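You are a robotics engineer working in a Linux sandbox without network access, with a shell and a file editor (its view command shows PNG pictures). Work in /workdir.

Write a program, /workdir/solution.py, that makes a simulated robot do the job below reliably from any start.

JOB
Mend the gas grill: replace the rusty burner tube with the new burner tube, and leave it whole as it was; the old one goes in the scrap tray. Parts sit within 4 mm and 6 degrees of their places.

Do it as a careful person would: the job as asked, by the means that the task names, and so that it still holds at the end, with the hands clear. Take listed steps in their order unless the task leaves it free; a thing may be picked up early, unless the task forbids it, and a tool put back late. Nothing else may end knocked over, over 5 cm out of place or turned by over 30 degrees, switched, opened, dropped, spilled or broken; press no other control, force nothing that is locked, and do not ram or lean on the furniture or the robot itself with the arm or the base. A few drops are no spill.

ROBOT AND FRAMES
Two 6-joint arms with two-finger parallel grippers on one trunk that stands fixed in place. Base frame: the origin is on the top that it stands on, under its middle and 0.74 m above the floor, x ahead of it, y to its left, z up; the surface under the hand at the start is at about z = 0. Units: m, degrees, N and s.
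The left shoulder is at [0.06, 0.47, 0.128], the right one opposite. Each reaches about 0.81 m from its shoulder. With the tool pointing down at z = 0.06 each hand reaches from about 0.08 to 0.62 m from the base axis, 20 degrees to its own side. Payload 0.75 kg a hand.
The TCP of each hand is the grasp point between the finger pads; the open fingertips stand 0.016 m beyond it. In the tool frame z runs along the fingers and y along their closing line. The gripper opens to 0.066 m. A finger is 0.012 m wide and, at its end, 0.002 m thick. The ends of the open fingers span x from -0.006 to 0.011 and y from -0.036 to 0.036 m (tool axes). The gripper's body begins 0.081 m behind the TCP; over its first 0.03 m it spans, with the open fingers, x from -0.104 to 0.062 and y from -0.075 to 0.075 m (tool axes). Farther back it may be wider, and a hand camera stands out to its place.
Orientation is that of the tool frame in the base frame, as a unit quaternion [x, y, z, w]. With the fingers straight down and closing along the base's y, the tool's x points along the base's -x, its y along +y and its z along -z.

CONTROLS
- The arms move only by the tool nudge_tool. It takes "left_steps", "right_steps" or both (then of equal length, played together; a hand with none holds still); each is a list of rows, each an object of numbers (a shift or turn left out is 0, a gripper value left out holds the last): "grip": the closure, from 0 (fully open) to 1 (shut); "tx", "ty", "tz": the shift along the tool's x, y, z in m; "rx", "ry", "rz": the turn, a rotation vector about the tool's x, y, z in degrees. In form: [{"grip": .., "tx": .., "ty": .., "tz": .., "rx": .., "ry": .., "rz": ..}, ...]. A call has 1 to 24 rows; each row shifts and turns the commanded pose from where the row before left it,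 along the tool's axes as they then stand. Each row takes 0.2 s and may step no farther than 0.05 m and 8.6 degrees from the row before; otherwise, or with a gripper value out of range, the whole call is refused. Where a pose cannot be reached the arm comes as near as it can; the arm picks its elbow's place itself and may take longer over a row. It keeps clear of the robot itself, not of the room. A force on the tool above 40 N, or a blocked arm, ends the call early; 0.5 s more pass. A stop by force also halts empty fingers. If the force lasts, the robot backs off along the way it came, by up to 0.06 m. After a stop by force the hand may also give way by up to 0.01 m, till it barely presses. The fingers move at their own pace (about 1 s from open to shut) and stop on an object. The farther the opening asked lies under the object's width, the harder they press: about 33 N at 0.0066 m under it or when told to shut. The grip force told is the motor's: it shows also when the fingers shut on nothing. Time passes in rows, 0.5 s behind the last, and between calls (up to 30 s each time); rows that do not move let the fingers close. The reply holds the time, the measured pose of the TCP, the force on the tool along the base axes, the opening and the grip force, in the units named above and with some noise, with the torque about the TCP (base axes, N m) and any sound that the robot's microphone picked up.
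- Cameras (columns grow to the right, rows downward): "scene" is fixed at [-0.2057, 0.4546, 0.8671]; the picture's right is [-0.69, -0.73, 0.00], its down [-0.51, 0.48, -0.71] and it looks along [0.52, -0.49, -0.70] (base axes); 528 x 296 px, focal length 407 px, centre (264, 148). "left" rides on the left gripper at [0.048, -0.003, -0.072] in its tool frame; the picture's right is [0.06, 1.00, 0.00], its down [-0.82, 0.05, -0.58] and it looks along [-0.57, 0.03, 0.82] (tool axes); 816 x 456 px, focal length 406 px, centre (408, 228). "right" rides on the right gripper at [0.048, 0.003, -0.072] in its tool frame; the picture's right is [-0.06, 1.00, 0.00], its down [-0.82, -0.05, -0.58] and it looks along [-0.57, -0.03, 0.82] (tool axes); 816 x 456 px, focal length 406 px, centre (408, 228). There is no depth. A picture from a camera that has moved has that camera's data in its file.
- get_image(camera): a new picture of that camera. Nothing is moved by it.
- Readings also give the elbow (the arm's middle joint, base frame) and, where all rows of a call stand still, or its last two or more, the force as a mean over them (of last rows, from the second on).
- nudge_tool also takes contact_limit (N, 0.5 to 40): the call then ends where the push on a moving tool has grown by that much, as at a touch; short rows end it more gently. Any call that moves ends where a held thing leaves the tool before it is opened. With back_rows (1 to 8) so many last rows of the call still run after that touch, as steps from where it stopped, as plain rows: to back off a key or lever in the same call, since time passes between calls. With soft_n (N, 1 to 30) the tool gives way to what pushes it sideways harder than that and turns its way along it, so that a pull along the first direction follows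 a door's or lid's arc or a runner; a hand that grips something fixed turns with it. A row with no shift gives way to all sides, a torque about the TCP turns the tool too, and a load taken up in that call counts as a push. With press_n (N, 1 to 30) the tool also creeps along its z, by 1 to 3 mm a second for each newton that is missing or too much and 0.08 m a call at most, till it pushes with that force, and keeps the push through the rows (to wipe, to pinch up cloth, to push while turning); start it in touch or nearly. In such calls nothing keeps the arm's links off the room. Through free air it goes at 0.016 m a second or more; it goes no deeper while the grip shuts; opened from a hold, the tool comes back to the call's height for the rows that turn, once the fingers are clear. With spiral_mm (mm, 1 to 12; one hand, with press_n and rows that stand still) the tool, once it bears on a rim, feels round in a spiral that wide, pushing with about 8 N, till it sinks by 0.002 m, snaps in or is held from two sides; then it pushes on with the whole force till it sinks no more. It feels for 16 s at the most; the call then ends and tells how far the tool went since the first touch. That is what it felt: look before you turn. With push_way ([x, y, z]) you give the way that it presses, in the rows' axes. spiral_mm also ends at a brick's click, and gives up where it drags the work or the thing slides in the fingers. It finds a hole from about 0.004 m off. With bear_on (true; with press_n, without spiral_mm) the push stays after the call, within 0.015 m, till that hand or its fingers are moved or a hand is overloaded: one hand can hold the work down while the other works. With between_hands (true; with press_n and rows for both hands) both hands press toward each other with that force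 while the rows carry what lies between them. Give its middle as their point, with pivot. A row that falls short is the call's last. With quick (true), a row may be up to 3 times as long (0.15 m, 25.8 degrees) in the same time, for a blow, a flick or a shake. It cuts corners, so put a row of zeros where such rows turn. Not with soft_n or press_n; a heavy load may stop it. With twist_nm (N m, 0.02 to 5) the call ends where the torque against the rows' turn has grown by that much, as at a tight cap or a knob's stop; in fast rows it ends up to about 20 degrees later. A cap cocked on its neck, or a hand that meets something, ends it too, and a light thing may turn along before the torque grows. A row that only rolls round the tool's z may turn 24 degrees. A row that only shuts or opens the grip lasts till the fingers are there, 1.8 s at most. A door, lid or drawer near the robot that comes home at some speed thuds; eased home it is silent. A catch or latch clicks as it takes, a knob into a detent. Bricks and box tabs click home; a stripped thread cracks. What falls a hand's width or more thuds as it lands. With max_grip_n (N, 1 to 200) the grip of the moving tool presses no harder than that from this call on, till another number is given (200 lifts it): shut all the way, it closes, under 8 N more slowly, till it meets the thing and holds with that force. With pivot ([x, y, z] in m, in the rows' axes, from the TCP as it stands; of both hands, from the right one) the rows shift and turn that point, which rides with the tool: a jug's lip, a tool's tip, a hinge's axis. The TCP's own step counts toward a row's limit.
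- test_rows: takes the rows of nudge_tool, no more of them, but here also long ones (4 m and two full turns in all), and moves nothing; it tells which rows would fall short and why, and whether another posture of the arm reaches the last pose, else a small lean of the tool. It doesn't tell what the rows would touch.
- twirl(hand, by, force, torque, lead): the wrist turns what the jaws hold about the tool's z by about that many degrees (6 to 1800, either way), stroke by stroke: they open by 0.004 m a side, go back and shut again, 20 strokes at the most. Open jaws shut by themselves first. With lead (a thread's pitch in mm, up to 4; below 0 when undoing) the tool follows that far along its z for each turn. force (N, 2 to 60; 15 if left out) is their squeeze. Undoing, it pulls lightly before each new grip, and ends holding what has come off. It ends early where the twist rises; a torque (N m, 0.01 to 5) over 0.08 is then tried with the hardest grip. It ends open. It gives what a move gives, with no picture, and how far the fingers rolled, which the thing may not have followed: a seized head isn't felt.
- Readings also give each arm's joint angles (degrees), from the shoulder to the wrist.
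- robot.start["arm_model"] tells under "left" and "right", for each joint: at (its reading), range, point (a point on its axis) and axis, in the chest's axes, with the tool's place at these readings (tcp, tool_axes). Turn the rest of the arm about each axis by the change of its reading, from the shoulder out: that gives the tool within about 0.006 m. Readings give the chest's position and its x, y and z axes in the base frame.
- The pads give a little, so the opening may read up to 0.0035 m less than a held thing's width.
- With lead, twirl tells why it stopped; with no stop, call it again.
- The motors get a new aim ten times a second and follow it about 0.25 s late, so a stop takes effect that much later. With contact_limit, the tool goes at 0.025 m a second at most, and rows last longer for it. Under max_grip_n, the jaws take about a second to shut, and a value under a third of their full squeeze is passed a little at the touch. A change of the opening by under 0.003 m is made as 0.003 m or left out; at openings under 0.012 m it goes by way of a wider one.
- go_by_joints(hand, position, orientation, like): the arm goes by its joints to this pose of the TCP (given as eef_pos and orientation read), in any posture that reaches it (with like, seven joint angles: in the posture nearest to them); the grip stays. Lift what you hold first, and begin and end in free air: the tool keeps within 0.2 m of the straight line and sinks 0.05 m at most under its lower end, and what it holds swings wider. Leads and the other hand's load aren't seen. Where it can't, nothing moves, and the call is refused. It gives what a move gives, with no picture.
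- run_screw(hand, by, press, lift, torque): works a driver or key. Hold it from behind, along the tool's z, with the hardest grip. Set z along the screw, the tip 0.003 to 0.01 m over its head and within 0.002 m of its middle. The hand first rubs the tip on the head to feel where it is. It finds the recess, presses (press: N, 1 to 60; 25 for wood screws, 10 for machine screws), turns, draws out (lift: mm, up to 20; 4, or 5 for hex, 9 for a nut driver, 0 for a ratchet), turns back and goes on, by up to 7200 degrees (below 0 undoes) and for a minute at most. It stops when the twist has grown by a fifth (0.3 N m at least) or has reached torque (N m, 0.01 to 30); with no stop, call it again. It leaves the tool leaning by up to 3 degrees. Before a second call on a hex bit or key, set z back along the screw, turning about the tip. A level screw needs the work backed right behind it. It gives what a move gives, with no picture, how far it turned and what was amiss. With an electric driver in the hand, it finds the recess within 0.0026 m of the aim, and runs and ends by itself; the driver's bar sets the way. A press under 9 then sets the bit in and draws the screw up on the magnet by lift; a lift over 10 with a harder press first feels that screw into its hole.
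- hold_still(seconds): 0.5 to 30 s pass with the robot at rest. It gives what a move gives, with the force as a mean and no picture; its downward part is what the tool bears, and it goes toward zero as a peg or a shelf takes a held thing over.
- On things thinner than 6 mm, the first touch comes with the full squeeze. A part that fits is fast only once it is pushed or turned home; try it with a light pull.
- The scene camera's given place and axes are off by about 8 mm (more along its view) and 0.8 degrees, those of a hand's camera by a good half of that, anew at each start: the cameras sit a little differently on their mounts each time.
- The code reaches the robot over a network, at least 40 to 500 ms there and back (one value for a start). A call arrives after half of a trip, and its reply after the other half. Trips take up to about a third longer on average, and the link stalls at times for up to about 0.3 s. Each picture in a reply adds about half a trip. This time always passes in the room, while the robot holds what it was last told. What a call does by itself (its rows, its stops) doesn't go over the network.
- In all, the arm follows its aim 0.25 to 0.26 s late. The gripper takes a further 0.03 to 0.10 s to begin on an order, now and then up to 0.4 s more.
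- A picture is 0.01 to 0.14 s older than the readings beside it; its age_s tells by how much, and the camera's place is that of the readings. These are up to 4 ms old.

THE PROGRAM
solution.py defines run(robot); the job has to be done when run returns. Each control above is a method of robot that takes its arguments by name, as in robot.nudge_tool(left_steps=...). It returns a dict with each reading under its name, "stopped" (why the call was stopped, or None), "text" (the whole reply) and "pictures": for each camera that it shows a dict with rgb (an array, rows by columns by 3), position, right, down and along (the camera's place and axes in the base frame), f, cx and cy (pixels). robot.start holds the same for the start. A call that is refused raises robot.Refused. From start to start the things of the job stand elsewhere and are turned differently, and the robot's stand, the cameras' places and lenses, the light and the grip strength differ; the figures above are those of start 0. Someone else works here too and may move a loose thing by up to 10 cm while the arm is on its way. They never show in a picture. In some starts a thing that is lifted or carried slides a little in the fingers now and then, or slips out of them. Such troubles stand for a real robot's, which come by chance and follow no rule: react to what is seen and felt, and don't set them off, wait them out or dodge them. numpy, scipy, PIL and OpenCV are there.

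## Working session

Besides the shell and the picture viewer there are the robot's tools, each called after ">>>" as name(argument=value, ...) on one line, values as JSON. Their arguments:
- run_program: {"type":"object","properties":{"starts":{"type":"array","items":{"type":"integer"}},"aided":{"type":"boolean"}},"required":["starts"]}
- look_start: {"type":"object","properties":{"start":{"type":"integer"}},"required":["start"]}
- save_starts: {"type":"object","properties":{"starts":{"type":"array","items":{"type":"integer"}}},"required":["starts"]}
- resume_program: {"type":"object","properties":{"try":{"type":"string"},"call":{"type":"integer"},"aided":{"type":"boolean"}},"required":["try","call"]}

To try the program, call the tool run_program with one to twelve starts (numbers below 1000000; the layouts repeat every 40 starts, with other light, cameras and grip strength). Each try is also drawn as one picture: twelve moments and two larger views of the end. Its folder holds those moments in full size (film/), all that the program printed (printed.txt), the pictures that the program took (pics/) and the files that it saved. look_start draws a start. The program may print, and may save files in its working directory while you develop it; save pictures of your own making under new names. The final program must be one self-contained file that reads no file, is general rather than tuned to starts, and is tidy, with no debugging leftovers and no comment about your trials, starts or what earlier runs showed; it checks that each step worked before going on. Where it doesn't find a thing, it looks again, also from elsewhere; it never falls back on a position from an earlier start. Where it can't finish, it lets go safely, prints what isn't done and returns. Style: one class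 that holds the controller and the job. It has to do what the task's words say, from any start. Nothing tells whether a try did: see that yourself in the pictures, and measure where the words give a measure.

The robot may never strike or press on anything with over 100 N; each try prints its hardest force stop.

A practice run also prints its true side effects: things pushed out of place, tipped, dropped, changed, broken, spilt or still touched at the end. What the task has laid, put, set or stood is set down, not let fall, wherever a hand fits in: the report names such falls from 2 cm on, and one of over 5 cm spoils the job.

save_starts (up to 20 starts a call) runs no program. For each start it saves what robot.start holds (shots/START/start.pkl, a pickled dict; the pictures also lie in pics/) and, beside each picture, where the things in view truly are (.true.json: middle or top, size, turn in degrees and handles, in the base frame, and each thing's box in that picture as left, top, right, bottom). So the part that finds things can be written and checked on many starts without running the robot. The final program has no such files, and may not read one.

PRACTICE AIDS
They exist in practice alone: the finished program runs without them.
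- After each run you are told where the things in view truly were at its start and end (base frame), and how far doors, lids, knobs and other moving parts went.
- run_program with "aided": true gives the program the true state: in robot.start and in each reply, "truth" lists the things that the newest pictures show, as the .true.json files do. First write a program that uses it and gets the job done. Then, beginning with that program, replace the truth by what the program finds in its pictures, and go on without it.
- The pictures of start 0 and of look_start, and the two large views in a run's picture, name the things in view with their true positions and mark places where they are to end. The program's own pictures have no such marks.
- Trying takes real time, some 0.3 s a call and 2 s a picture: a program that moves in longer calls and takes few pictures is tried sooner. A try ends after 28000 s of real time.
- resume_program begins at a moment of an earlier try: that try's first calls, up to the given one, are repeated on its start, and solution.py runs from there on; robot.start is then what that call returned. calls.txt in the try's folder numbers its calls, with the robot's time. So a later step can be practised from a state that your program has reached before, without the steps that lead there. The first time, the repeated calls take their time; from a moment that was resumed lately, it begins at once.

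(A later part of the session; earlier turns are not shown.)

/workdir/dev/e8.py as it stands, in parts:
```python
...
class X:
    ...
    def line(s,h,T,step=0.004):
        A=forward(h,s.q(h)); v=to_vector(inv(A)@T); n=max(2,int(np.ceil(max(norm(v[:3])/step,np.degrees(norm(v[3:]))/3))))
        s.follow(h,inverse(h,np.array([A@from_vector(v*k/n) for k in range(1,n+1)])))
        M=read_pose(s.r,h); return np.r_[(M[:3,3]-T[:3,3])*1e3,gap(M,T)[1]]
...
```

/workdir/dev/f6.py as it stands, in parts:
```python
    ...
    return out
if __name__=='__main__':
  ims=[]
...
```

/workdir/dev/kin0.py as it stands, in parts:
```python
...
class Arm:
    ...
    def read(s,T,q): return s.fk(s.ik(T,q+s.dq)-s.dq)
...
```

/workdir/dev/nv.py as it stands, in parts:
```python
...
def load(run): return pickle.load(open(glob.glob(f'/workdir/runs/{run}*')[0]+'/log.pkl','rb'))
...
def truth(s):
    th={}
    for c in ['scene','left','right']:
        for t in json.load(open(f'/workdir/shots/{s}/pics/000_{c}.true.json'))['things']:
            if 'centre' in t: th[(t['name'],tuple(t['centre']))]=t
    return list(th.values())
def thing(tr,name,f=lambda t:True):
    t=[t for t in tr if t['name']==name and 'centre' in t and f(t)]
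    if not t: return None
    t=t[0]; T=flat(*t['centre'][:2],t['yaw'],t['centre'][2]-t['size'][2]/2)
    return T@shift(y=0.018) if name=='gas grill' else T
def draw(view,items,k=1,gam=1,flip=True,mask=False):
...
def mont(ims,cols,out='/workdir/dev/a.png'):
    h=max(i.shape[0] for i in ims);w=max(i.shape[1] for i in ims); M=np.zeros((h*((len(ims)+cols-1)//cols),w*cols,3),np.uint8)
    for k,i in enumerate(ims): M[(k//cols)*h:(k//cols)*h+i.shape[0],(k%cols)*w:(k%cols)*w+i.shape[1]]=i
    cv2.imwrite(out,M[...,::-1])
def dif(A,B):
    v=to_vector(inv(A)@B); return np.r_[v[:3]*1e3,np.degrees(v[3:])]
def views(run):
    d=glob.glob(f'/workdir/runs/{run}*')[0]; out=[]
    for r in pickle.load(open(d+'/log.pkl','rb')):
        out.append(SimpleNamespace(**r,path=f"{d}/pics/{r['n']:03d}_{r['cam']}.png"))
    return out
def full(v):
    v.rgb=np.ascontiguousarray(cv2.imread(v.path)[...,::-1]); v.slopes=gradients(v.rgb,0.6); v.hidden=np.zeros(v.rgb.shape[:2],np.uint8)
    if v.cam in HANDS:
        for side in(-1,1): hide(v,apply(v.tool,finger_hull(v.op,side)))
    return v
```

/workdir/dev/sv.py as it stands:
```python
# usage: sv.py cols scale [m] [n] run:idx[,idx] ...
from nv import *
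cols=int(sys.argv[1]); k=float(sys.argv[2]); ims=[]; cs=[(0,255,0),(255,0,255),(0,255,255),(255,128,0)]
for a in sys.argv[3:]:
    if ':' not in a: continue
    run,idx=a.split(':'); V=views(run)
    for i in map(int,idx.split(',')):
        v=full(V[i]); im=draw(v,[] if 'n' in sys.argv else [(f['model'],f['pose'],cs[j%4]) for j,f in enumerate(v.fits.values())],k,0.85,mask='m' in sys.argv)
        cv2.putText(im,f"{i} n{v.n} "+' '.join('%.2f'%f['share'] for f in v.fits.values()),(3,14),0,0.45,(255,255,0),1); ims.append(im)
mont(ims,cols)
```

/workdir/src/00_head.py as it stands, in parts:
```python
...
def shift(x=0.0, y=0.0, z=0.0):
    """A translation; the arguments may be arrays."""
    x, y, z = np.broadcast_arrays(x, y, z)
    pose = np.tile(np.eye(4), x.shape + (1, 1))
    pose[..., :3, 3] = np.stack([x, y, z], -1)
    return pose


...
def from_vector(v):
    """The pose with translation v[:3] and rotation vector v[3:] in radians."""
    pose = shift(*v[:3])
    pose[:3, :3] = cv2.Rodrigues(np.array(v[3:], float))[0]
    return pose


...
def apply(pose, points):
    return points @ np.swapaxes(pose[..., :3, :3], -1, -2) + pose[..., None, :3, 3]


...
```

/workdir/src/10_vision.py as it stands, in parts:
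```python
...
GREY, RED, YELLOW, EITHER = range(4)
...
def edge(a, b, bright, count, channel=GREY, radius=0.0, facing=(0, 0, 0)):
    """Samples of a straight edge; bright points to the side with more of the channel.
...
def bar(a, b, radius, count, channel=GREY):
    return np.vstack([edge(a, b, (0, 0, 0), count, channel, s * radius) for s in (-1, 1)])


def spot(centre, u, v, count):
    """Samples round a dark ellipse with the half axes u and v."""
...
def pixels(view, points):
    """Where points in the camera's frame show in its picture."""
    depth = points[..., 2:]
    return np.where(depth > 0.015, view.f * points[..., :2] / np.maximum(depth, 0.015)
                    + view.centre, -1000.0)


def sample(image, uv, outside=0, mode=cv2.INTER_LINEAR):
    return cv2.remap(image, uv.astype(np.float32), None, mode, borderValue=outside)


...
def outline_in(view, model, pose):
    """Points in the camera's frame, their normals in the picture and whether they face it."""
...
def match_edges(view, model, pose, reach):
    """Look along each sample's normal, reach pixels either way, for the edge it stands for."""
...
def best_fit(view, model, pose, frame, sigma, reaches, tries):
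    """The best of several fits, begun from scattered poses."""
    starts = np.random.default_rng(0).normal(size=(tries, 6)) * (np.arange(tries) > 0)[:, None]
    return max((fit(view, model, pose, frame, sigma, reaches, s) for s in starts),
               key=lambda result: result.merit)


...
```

```bash
cd /workdir/dev && python - <<'E'
import re
s=open('nv.py').read()
old=s[s.index("def views(run):"):s.index("def full(v):")]
new='''def views(run):
    d=glob.glob(f'/workdir/runs/{run}*')[0]; L=pickle.load(open(d+'/log.pkl','rb'))
    P=sorted((p for p in glob.glob(d+'/pics/*.png') if not p.split('/')[-1].startswith('000_')),key=lambda p:int(p.split('/')[-1].split('_')[0]))
    if len(P)!=len(L): print('pictures',len(P),'log',len(L)); P=P[-len(L):] if len(P)>len(L) else P
    return [SimpleNamespace(**r,path=p) for r,p in zip(L,P)]
'''
open('nv.py','w').write(s.replace(old,new))
E
python sv.py 2 1 n 013_start32:12,13,14,15,16,18 && echo ok
```

```text
ok
```

View /workdir/dev/a.png

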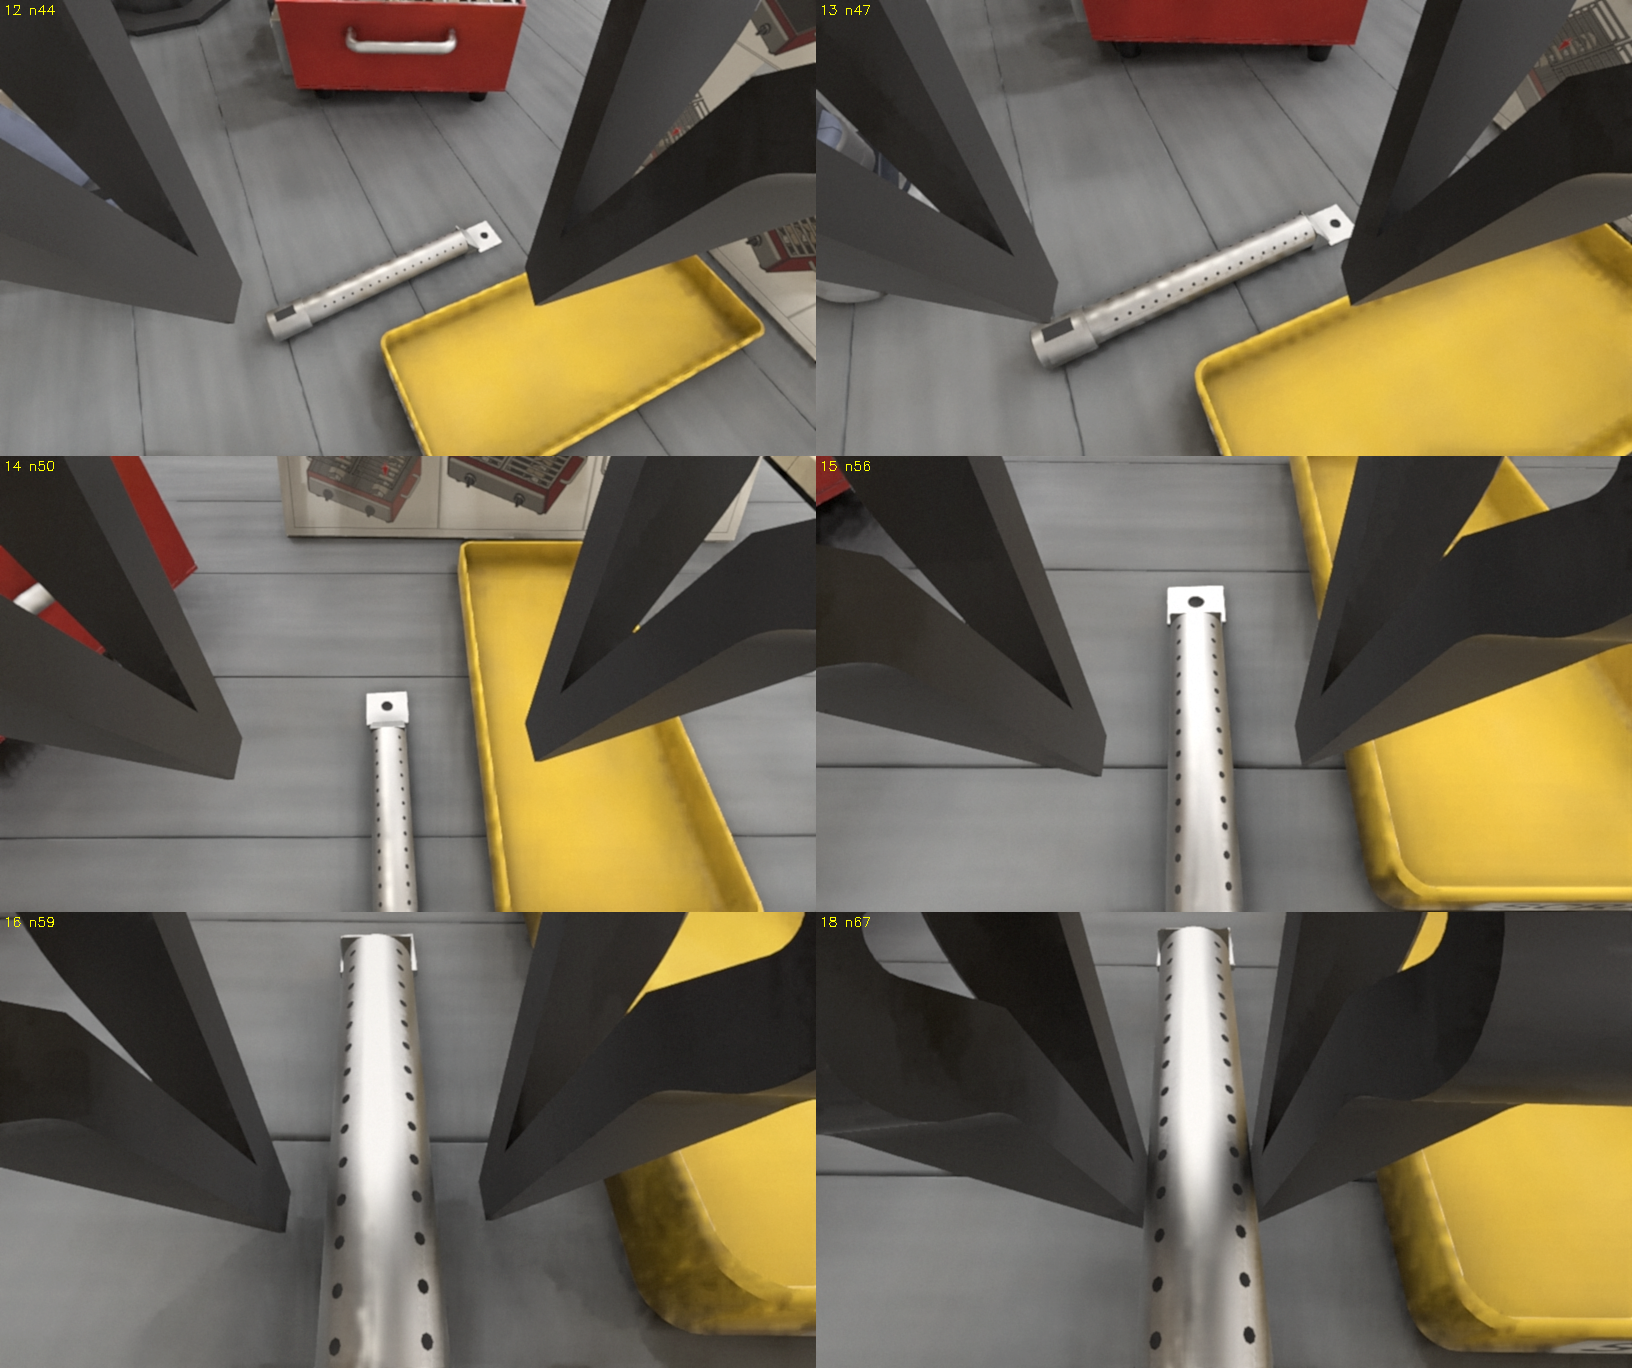

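```bash
cd /workdir/dev && python sv.py 3 0.66 n 013_start22:12,13,14,15,16,18 013_start7:12,13,14,15,16,18 013_start13:12,13,14,15,16,18 && echo ok
```

```text
ok
```

View /workdir/dev/a.png

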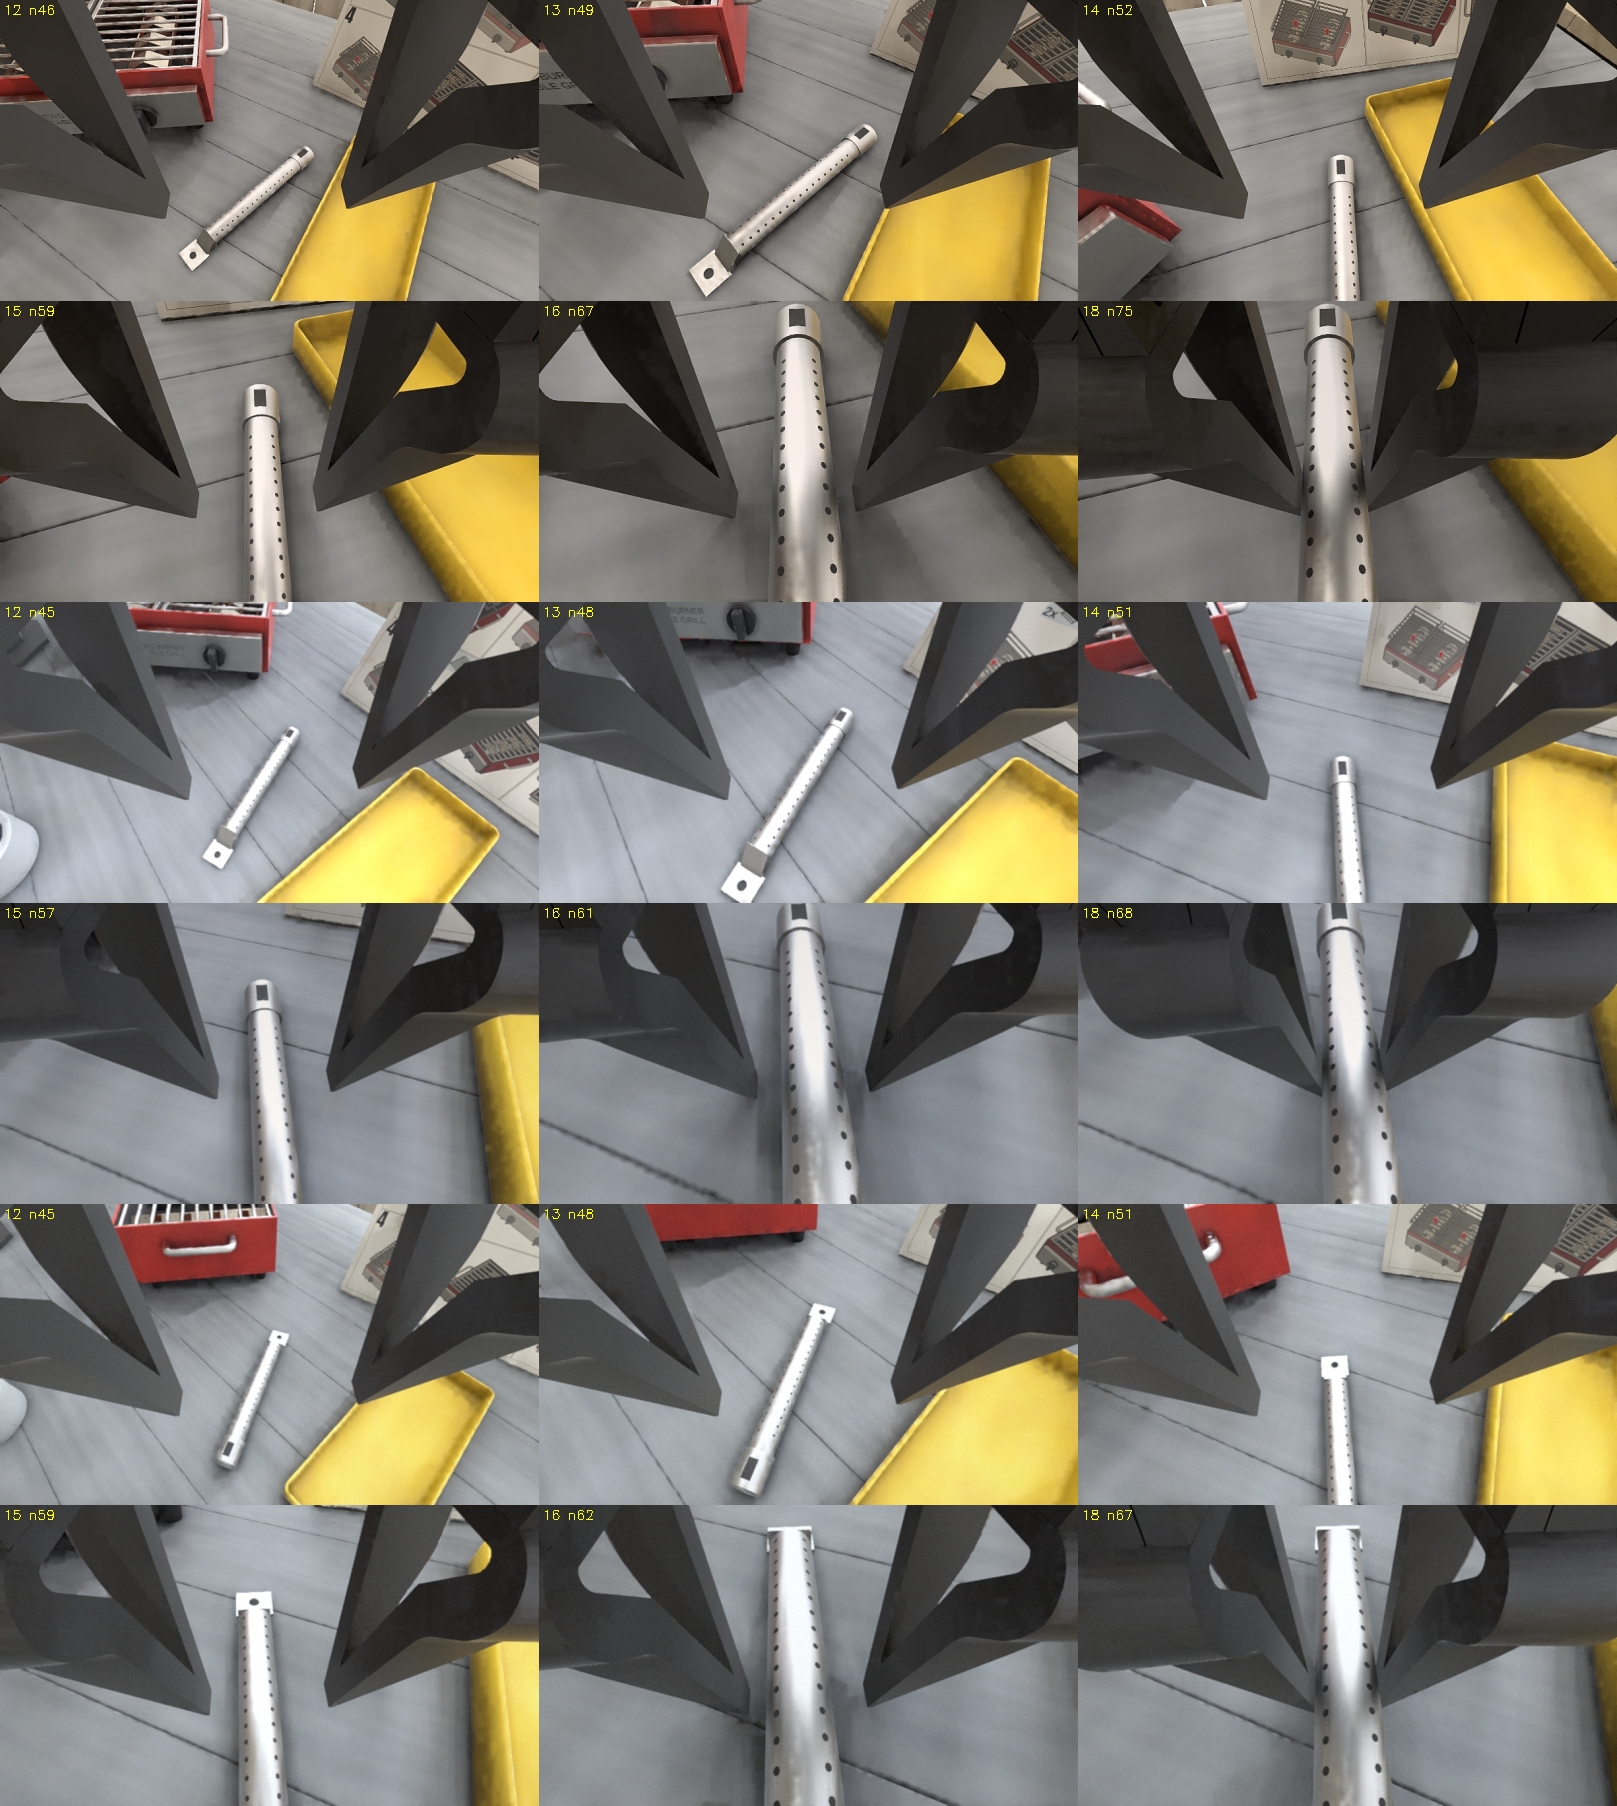

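```bash
cd /workdir/dev && cat > t2.py <<'E'
from nv import *
ims=[]
for run,i in (('013_start32',14),('013_start32',13),('013_start22',14),('013_start22',13),('013_start7',13),('013_start13',14)):
    V=views(run); v=full(V[i]); tr=V[11].truth
    U=thing(tr,'burner tube',lambda t:t['centre'][2]<0.03)
    if U is None: U=thing(truth(int(run.split('start')[1])),'burner tube',lambda t:t['centre'][2]<0.03)
    x,y=np.meshgrid(np.arange(-0.025,0.025,0.0002),np.arange(-0.125,0.125,0.0002),indexing='ij')
    P=np.dstack([x,y,np.full_like(x,0.02)])
    uv=pixels(v,apply(inv(v.pose)@U,P)); im=sample(v.rgb,uv,0,cv2.INTER_CUBIC).copy()
    for t in range(-120,121,10): cv2.line(im,(int((t/1000+0.125)/0.0002),0),(int((t/1000+0.125)/0.0002),12 if t%50 else 25),(255,0,0),1)
    ims.append(im); print(run,[t for t in tr if t['name']=='burner tube' and t.get('centre',[0,0,1])[2]<0.03])
mont(ims,1)
E
python t2.py && echo ok
```

```text
013_start32 [{'name': 'burner tube', 'centre': [0.195, -0.123, 0.013], 'size': [0.028, 0.218, 0.026], 'yaw': -87.0, 'tilt': 0, 'foot_top_z': [0.0, 0.026]}]
013_start32 [{'name': 'burner tube', 'centre': [0.195, -0.123, 0.013], 'size': [0.028, 0.218, 0.026], 'yaw': -87.0, 'tilt': 0, 'foot_top_z': [0.0, 0.026]}]
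013_start22 [{'name': 'burner tube', 'centre': [0.318, -0.297, 0.013], 'size': [0.028, 0.218, 0.026], 'yaw': 75.0, 'tilt': 0, 'foot_top_z': [0.0, 0.026]}]
013_start22 [{'name': 'burner tube', 'centre': [0.318, -0.297, 0.013], 'size': [0.028, 0.218, 0.026], 'yaw': 75.0, 'tilt': 0, 'foot_top_z': [0.0, 0.026]}]
013_start7 [{'name': 'burner tube', 'centre': [0.302, -0.115, 0.013], 'size': [0.028, 0.218, 0.026], 'yaw': 113.0, 'tilt': 0, 'foot_top_z': [0.0, 0.026]}]
013_start13 [{'name': 'burner tube', 'centre': [0.282, -0.214, 0.013], 'size': [0.028, 0.218, 0.026], 'yaw': -64.0, 'tilt': 0, 'foot_top_z': [0.0, 0.026]}]
ok
```

View /workdir/dev/a.png

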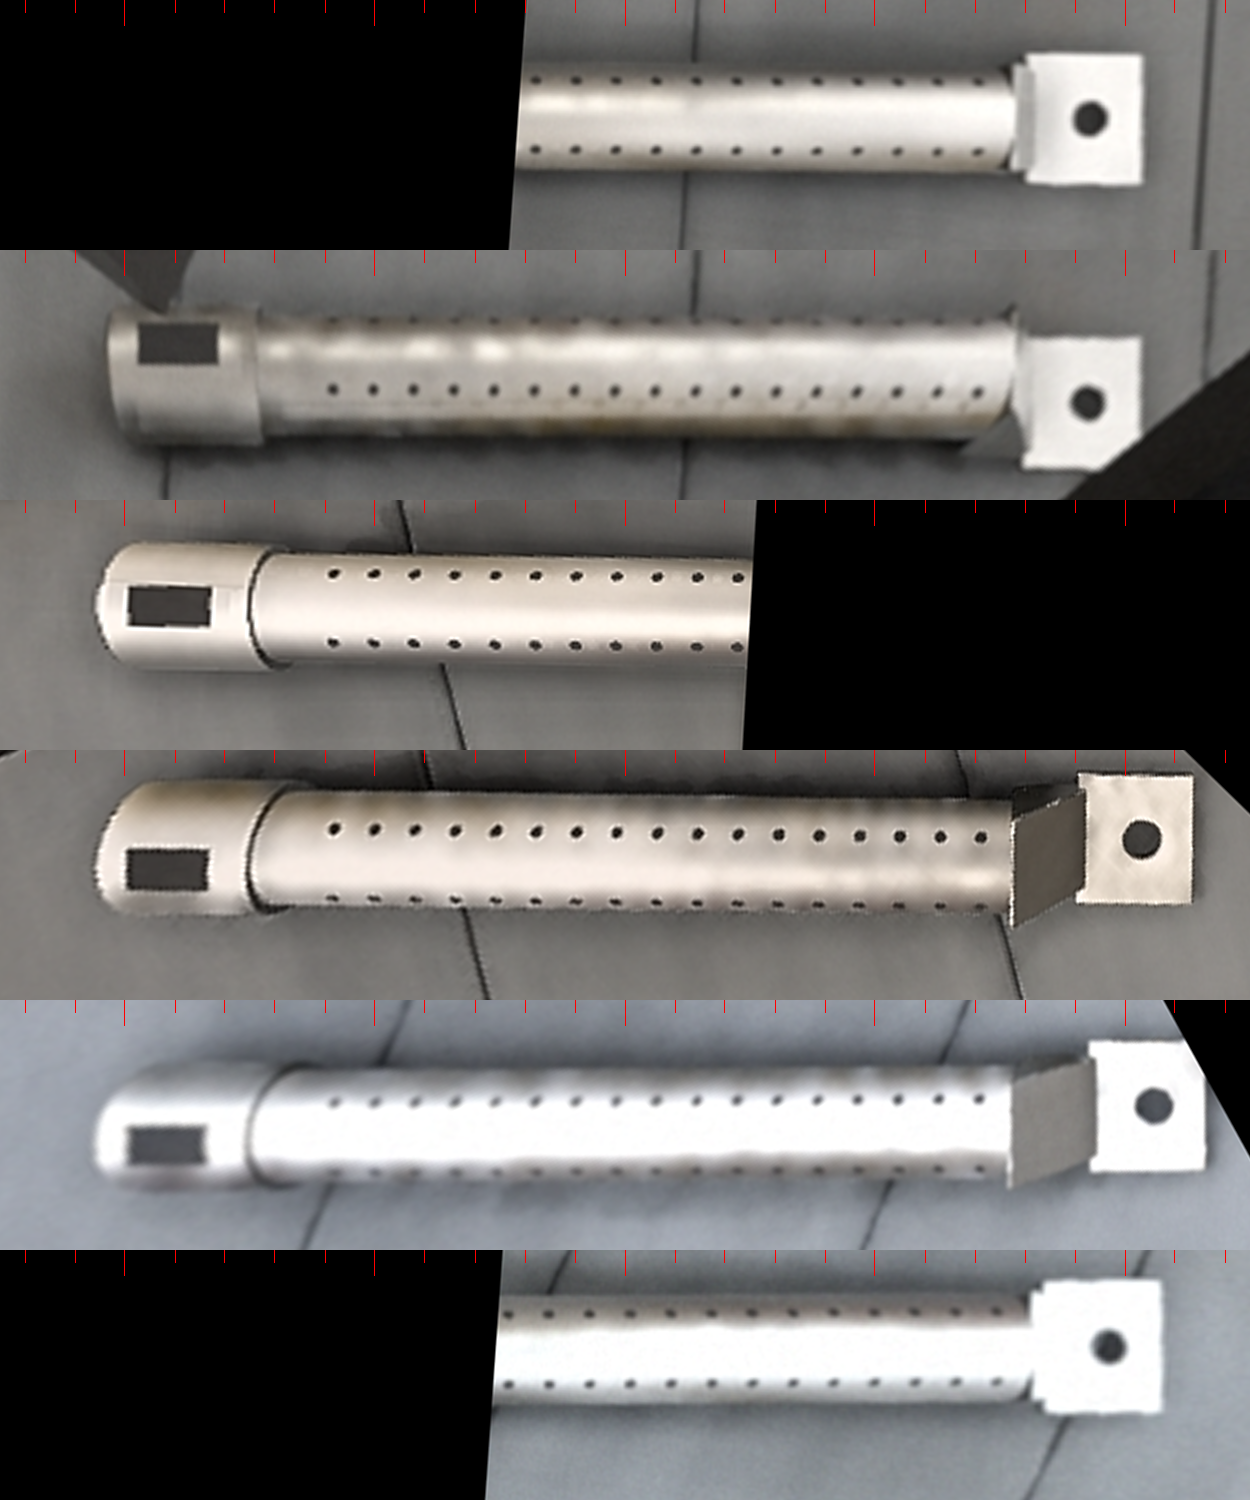

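```bash
cd /workdir/dev && cat > t3.py <<'E'
from nv import *
def tube(p):
    rows=[]
    for s in (-1,1):
        n=np.array([s*np.sin(p['al']),0,np.cos(p['al'])]); t=np.array([np.cos(p['al']),0,-s*np.sin(p['al'])])
        for k in range(17):
            rows.append(spot(np.array([0,p['y0']+k*0.008,0.013])+n*p['rn'],t*p['rd'],np.array([0,p['rd'],0]),4))
        rows.append(edge((s*p['wx'],p['w0'],p['wz']),(s*p['wx'],p['w1'],p['wz']),(s,0,0),6,facing=(0,0,1)))
        rows.append(edge((s*p['tx'],p['t0'],p['tz']),(s*p['tx'],p['t1'],p['tz']),(-s,0,0),6))
    rows+=[edge((-p['wx'],y,p['wz']),(p['wx'],y,p['wz']),(0,e,0),3,facing=(0,0,1)) for y,e in((p['w0'],-1),(p['w1'],1))]
    rows.append(edge((-p['tx'],p['t1'],p['tz']),(p['tx'],p['t1'],p['tz']),(0,-1,0),6))
    rows.append(spot(np.array([0,p['hy'],p['tz']]),np.array([p['hr'],0,0]),np.array([0,p['hr'],0]),10))
    rows.append(bar((0,-0.07,0.013),(0,0.066,0.013),p['r'],24,EITHER))
    rows.append(bar((0,-0.1,0.013),(0,-0.076,0.013),p['R'],5,EITHER))
    return np.vstack(rows)
P0=dict(al=np.radians(39),y0=-0.058,rn=0.011,rd=0.0011,wx=0.004,w0=-0.0985,w1=-0.0825,wz=0.026,tx=0.014,t0=0.087,t1=0.109,tz=0.002,hy=0.098,hr=0.0037,r=0.011,R=0.013)
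if __name__=='__main__':
  D=[]
  for run in ('013_start32','013_start22','013_start7','013_start13'):
    V=views(run); tr=V[11].truth
    U=thing(tr,'burner tube',lambda t:t['centre'][2]<0.03)
    for i in (12,13,14,15,16):
        v=full(V[i]); M=tube(P0)
        r=best_fit(v,M,U,U@shift(z=0.013),(0.003,0.003,0.002,1,3,1),(12,8,5,3,2),16)
        print(run,i,'%.2f %.0f'%(r.share,r.hits),dif(U,r.pose)); D.append([v,r.pose,U])
  keys=[k for k in P0 if k not in('t0','t1')]; p=dict(P0)
  for it in range(4):
    Ms=[match_edges(v,tube(p),T,2) for v,T,U in D]
    def res(x):
        q=dict(p); q.update({k:p[k]+x[j]*(0.05 if k=='al' else 0.001) for j,k in enumerate(keys)}); M=tube(q); out=[x[:len(keys)]*0.3]
        for j,((v,T,U),(f,n,g,s)) in enumerate(zip(D,Ms)):
            w=x[len(keys)+6*j:len(keys)+6*j+6]; TT=T@from_vector(w*[.001,.001,.001,.01,.01,.01])
            out.append(((pixels(v,outline_in(v,M[g],TT)[0])-f[g])*n[g]).sum(1)); out.append(dif(U,TT)/[3,3,3,1,1,1])
        return np.concatenate(out)
    x=least_squares(res,np.zeros(len(keys)+6*len(D)),loss='soft_l1',f_scale=0.5,max_nfev=6).x
    for j,d in enumerate(D): d[1]=d[1]@from_vector(x[len(keys)+6*j:len(keys)+6*j+6]*[.001,.001,.001,.01,.01,.01])
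    p.update({k:p[k]+x[j]*(0.05 if k=='al' else 0.001) for j,k in enumerate(keys)}); print({k:round(v*(57.3 if k=='al' else 1000),2) for k,v in p.items()})
  for v,T,U in D: print(dif(U,T))
  pickle.dump(p,open('tubep.pkl','wb'))
  mont([draw(v,[(tube(p),T,(255,0,0))],1) for v,T,U in [D[1],D[3],D[6],D[9],D[11],D[19]]],2)
E
time python t3.py && echo ok
```

```text
013_start32 12 0.62 150 [-4.11 -0.64  0.76  0.09  0.49 -0.13]
013_start32 13 0.72 167 [-3.27 -0.31  0.1   0.09  0.78 -0.22]
013_start32 14 0.79 132 [-1.91  7.38  0.58 -1.01  0.02 -0.27]
013_start32 15 0.85 150 [-1.52  8.03  0.12 -0.51  0.28 -0.44]
013_start32 16 0.80 149 [-0.95  8.86 -0.4   0.06  0.3  -0.57]
013_start22 12 0.76 182 [-2.3   1.39 -0.43  0.26 -0.23 -0.7 ]
013_start22 13 0.82 197 [-2.28  0.94  0.23 -0.04 -0.06 -0.82]
013_start22 14 0.87 130 [-2.86  0.45  0.11 -0.2   0.18 -0.63]
013_start22 15 0.94 150 [-2.46  0.47  0.72 -0.01 -0.15 -0.72]
013_start22 16 0.90 147 [-2.66  0.25  0.42  0.05  0.15 -0.73]
013_start7 12 0.57 136 [ 1.98  1.72 -1.06  0.32 -1.08  0.49]
013_start7 13 0.73 176 [ 1.86  0.76 -0.33  0.06 -0.41  0.3 ]
013_start7 14 0.80 121 [ 1.17  0.5   0.67 -0.11 -0.77  0.49]
013_start7 15 0.89 151 [ 1.1   0.03  1.53  0.14 -0.54  0.37]
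013_start7 16 0.92 159 [ 1.01 -0.42  2.    0.41 -0.47  0.29]
013_start13 12 0.53 128 [-7.25  3.14  1.48  0.4   1.01  0.45]
013_start13 13 0.70 168 [-5.43  2.7   2.53  0.41  0.5   0.27]
013_start13 14 0.81 133 [-5.42  2.65  1.55  0.43  0.43  0.33]
013_start13 15 0.86 151 [-4.46  2.34  1.22  0.32  0.29  0.2 ]
013_start13 16 0.85 155 [-3.73  2.48  0.7   0.31  0.21  0.08]
{'al': np.float64(37.85), 'y0': np.float64(-57.83), 'rn': np.float64(11.19), 'rd': np.float64(1.05), 'wx': np.float64(3.82), 'w0': np.float64(-97.26), 'w1': np.float64(-80.53), 'wz': np.float64(26.15), 'tx': np.float64(14.13), 't0': 87.0, 't1': 109.0, 'tz': np.float64(2.1), 'hy': np.float64(97.4), 'hr': np.float64(3.52), 'r': np.float64(11.07), 'R': np.float64(12.98)}
{'al': np.float64(37.78), 'y0': np.float64(-57.59), 'rn': np.float64(11.18), 'rd': np.float64(1.04), 'wx': np.float64(3.83), 'w0': np.float64(-95.55), 'w1': np.float64(-79.94), 'wz': np.float64(25.88), 'tx': np.float64(14.12), 't0': 87.0, 't1': 109.0, 'tz': np.float64(2.23), 'hy': np.float64(97.42), 'hr': np.float64(3.53), 'r': np.float64(11.07), 'R': np.float64(12.99)}
{'al': np.float64(37.79), 'y0': np.float64(-57.39), 'rn': np.float64(11.17), 'rd': np.float64(1.04), 'wx': np.float64(3.82), 'w0': np.float64(-95.17), 'w1': np.float64(-79.71), 'wz': np.float64(25.88), 'tx': np.float64(14.11), 't0': 87.0, 't1': 109.0, 'tz': np.float64(2.28), 'hy': np.float64(97.43), 'hr': np.float64(3.53), 'r': np.float64(11.07), 'R': np.float64(12.99)}
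{'al': np.float64(37.86), 'y0': np.float64(-57.28), 'rn': np.float64(11.14), 'rd': np.float64(1.04), 'wx': np.float64(3.82), 'w0': np.float64(-95.04), 'w1': np.float64(-79.59), 'wz': np.float64(25.86), 'tx': np.float64(14.11), 't0': 87.0, 't1': 109.0, 'tz': np.float64(2.3), 'hy': np.float64(97.5), 'hr': np.float64(3.51), 'r': np.float64(11.07), 'R': np.float64(12.98)}
[-4.32 -1.33  0.6   0.09  1.02 -0.18]
[-3.43 -1.03 -0.1   0.06  1.16 -0.27]
[-1.98  6.99  0.08 -0.62  0.16 -0.28]
[-1.54  7.64 -0.37 -0.15  0.27 -0.44]
[-0.97  8.16 -0.56  0.11  0.37 -0.55]
[-2.39  0.59 -0.28 -0.17 -0.4  -0.8 ]
[-2.22  0.15  0.06 -0.2  -0.27 -0.82]
[-2.8  -0.14  0.39 -0.05 -0.   -0.65]
[-2.47 -0.11  0.83  0.15 -0.15 -0.72]
[-2.67 -0.48  0.24  0.02  0.14 -0.74]
[ 2.52  0.32 -2.59 -0.05 -1.4   0.47]
[ 2.02 -0.04 -0.71 -0.01 -0.66  0.33]
[ 1.08  0.22  1.18  0.49 -0.46  0.5 ]
[ 1.06 -0.44  1.77  0.5  -0.33  0.37]
[ 0.94 -1.01  1.97  0.52 -0.18  0.3 ]
[-7.17  1.9   2.24  0.47  1.33  0.43]
[-5.27  1.49  3.12  0.15  0.51  0.35]
[-5.37  1.58  2.25  0.09  0.3   0.35]
[-4.46  1.65  1.1   0.3   0.26  0.19]
[-3.68  1.75  0.58  0.28  0.08  0.09]
ok
real	1m0.570s
user	1m2.742s
sys	0m0.316s
```

```bash
cd /workdir/dev && cat > t4.py <<'E'
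from t3 import *
p=pickle.load(open('tubep.pkl','rb')); M=tube(p); ims=[]
for run,i in (('013_start32',14),('013_start13',14),('013_start32',15)):
    V=views(run); v=full(V[i]); U=thing(V[11].truth,'burner tube',lambda t:t['centre'][2]<0.03)
    for dy in (-0.008,0,0.008):
        r=best_fit(v,M,U@shift(y=dy),U@shift(z=0.013),(0.003,0.002,0.002,1,3,1),(12,8,5,3,2),8); print(run,i,dy,'%.2f %.1f %.1f'%(r.share,r.hits,r.merit),dif(U,r.pose))
        im=draw(v,[(M,r.pose,(255,0,0))],3); ims.append(im[(330 if i==15 else 630):,1000:1400][:600])
mont(ims,5)
E
time python t4.py && echo ok
```

```text
013_start32 14 -0.008 0.78 112.1 68.6 [-2.06 -8.7  -0.21  0.18  0.18 -0.25]
013_start32 14 0 0.76 116.9 70.4 [-2.01 -0.7  -0.29  0.03  0.15 -0.24]
013_start32 14 0.008 0.83 136.3 86.3 [-1.99  7.06 -0.11 -0.51  0.2  -0.28]
013_start13 14 -0.008 0.79 122.4 73.7 [-5.35 -6.13  1.51  0.5   0.36  0.32]
013_start13 14 0 0.79 130.2 78.3 [-5.38  1.77  1.68  0.28  0.34  0.34]
013_start13 14 0.008 0.88 154.4 99.2 [-5.47  9.61  1.8  -0.14  0.47  0.32]
013_start32 15 -0.008 0.80 124.4 77.6 [-1.63 -8.1  -0.71  0.27  0.14 -0.45]
013_start32 15 0 0.83 137.3 87.2 [-1.56 -0.17 -0.6   0.16  0.14 -0.44]
013_start32 15 0.008 0.87 153.2 100.1 [-1.53  7.62 -0.3  -0.17  0.23 -0.43]
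ok
real	0m2.309s
user	0m2.203s
sys	0m0.209s
```

View /workdir/dev/a.png

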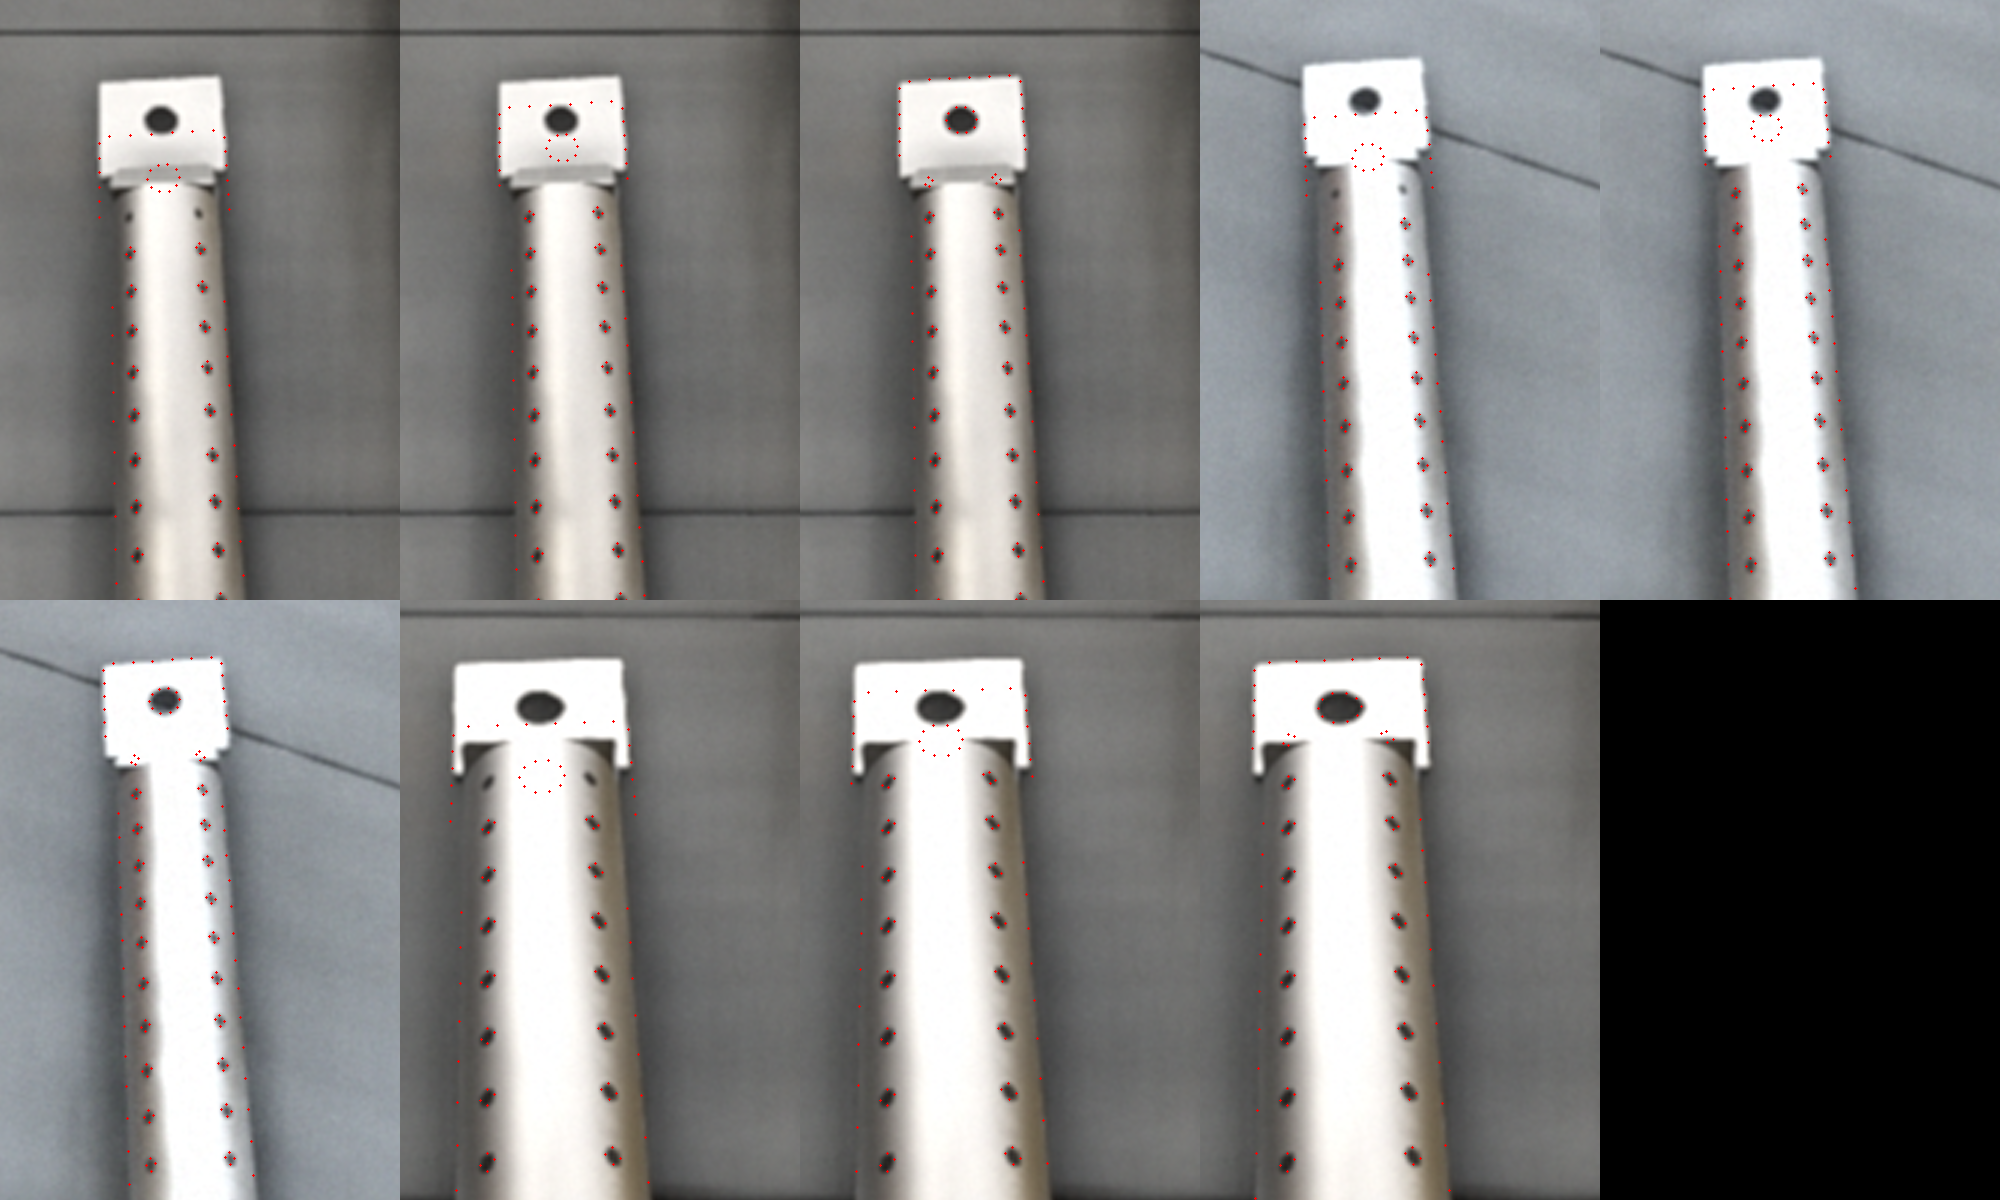

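```bash
cd /workdir/dev && python - <<'E'
s=open('t3.py').read()
s=s.replace("t0=0.087,t1=0.109,tz=0.002,hy=0.098","t0=0.094,t1=0.1165,tz=0.002,hy=0.105,ey=0.0785,ez=0.024").replace("w0=-0.0985,w1=-0.0825","w0=-0.096,w1=-0.0805").replace("k not in('t0','t1')","k not in('t0','y0')")
s=s.replace("    return np.vstack(rows)","    rows.append(edge((-0.011,p['ey'],p['ez']),(0.011,p['ey'],p['ez']),(0,1,0),6,EITHER))\n    return np.vstack(rows)")
s=s.replace("r=best_fit(v,M,U,U@shift(z=0.013),(0.003,0.003,0.002,1,3,1),(12,8,5,3,2),16)","r=max((best_fit(v,M,U@shift(y=dy),U@shift(z=0.013),(0.003,0.002,0.002,1,3,1),(12,8,5,3,2),8) for dy in(-0.008,0,0.008)),key=lambda r:r.merit)")
s=s.replace("{k:round(v*(57.3 if k=='al' else 1000),2)","{k:round(float(v)*(57.3 if k=='al' else 1000),2)")
open('t3.py','w').write(s)
E
time python t3.py && echo ok
```

```text
013_start32 12 0.70 173 [-4.33 -0.68  0.39 -0.26  0.6   0.03]
013_start32 13 0.79 187 [-3.41 -0.32 -0.23 -0.18  0.82 -0.12]
013_start32 14 0.82 132 [-1.98 -0.28  0.33 -0.56  0.07 -0.27]
013_start32 15 0.90 155 [-1.53  0.29 -0.1  -0.16  0.14 -0.42]
013_start32 16 0.79 144 [-1.04  0.94 -0.48  0.17  0.35 -0.55]
013_start22 12 0.83 204 [-1.82  0.67 -1.71 -0.36 -0.33 -0.91]
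013_start22 13 0.87 215 [-1.78  0.34 -1.07 -0.57 -0.1  -1.01]
013_start22 14 0.92 137 [-2.87  0.49 -0.    0.01  0.2  -0.63]
013_start22 15 0.98 156 [-2.46  0.59  0.83  0.25 -0.15 -0.72]
013_start22 16 0.93 152 [-2.65  0.36  0.52  0.19  0.11 -0.73]
013_start7 12 0.64 157 [ 2.48  0.64 -2.82  0.04 -0.95  0.43]
013_start7 13 0.81 196 [ 2.12  0.21 -1.3  -0.16 -0.35  0.25]
013_start7 14 0.83 125 [ 1.16  0.55  0.37  0.31 -0.75  0.48]
013_start7 15 0.93 158 [ 1.08  0.22  1.7   0.52 -0.49  0.37]
013_start7 16 0.92 164 [ 0.99 -0.27  2.11  0.62 -0.37  0.29]
013_start13 12 0.63 156 [-7.13  2.64  2.26  0.31  1.2   0.5 ]
013_start13 13 0.78 191 [-5.45  2.44  2.76  0.17  0.75  0.32]
013_start13 14 0.86 147 [-5.42  2.35  1.95 -0.18  0.46  0.35]
013_start13 15 0.94 171 [-4.45  2.12  1.53  0.05  0.27  0.2 ]
013_start13 16 0.87 165 [-3.72  2.44  0.73  0.24  0.17  0.08]
{'al': 38.12, 'y0': -58.0, 'rn': 11.13, 'rd': 1.05, 'wx': 3.83, 'w0': -95.79, 'w1': -80.32, 'wz': 25.82, 'tx': 14.09, 't0': 94.0, 't1': 115.61, 'tz': 2.49, 'hy': 104.34, 'ey': 77.43, 'ez': 24.54, 'hr': 3.51, 'r': 11.07, 'R': 12.99}
{'al': 38.06, 'y0': -58.0, 'rn': 11.12, 'rd': 1.04, 'wx': 3.82, 'w0': -95.77, 'w1': -80.32, 'wz': 25.79, 'tx': 14.07, 't0': 94.0, 't1': 115.55, 'tz': 2.52, 'hy': 104.3, 'ey': 77.03, 'ez': 24.59, 'hr': 3.51, 'r': 11.07, 'R': 12.98}
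{'al': 38.09, 'y0': -58.0, 'rn': 11.09, 'rd': 1.04, 'wx': 3.82, 'w0': -95.76, 'w1': -80.32, 'wz': 25.77, 'tx': 14.07, 't0': 94.0, 't1': 115.54, 'tz': 2.5, 'hy': 104.3, 'ey': 76.95, 'ez': 24.49, 'hr': 3.51, 'r': 11.06, 'R': 12.97}
{'al': 38.05, 'y0': -58.0, 'rn': 11.1, 'rd': 1.04, 'wx': 3.82, 'w0': -95.76, 'w1': -80.32, 'wz': 25.77, 'tx': 14.07, 't0': 94.0, 't1': 115.54, 'tz': 2.51, 'hy': 104.3, 'ey': 76.93, 'ez': 24.45, 'hr': 3.51, 'r': 11.06, 'R': 12.97}
[-4.33 -0.62  0.43  0.    0.84 -0.17]
[-3.33 -0.34 -0.17 -0.06  0.83 -0.23]
[-2.02 -0.14  0.05 -0.28  0.16 -0.28]
[-1.55  0.45 -0.39  0.01  0.14 -0.43]
[-1.07  0.92 -0.54  0.17  0.43 -0.55]
[-2.34  1.17 -0.49 -0.33 -0.26 -0.87]
[-2.19  0.77 -0.07 -0.27 -0.12 -0.87]
[-2.8   0.51  0.3  -0.13  0.03 -0.64]
[-2.47  0.57  0.84  0.11 -0.1  -0.72]
[-2.64  0.22  0.28 -0.    0.06 -0.72]
[ 2.26  1.35 -1.97 -0.01 -1.22  0.5 ]
[ 1.83  0.85 -0.37  0.05 -0.39  0.36]
[ 1.11  0.88  1.13  0.43 -0.54  0.5 ]
[ 1.04  0.25  1.81  0.48 -0.31  0.37]
[ 0.95 -0.32  2.02  0.5  -0.22  0.3 ]
[-7.23  2.86  1.87  0.62  1.17  0.44]
[-5.31  2.25  3.13  0.19  0.61  0.33]
[-5.4   2.28  2.24 -0.    0.38  0.34]
[-4.45  2.29  1.27  0.2   0.24  0.2 ]
[-3.73  2.5   0.62  0.34  0.22  0.07]
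ok
real	0m57.962s
user	1m1.604s
sys	0m0.260s
```

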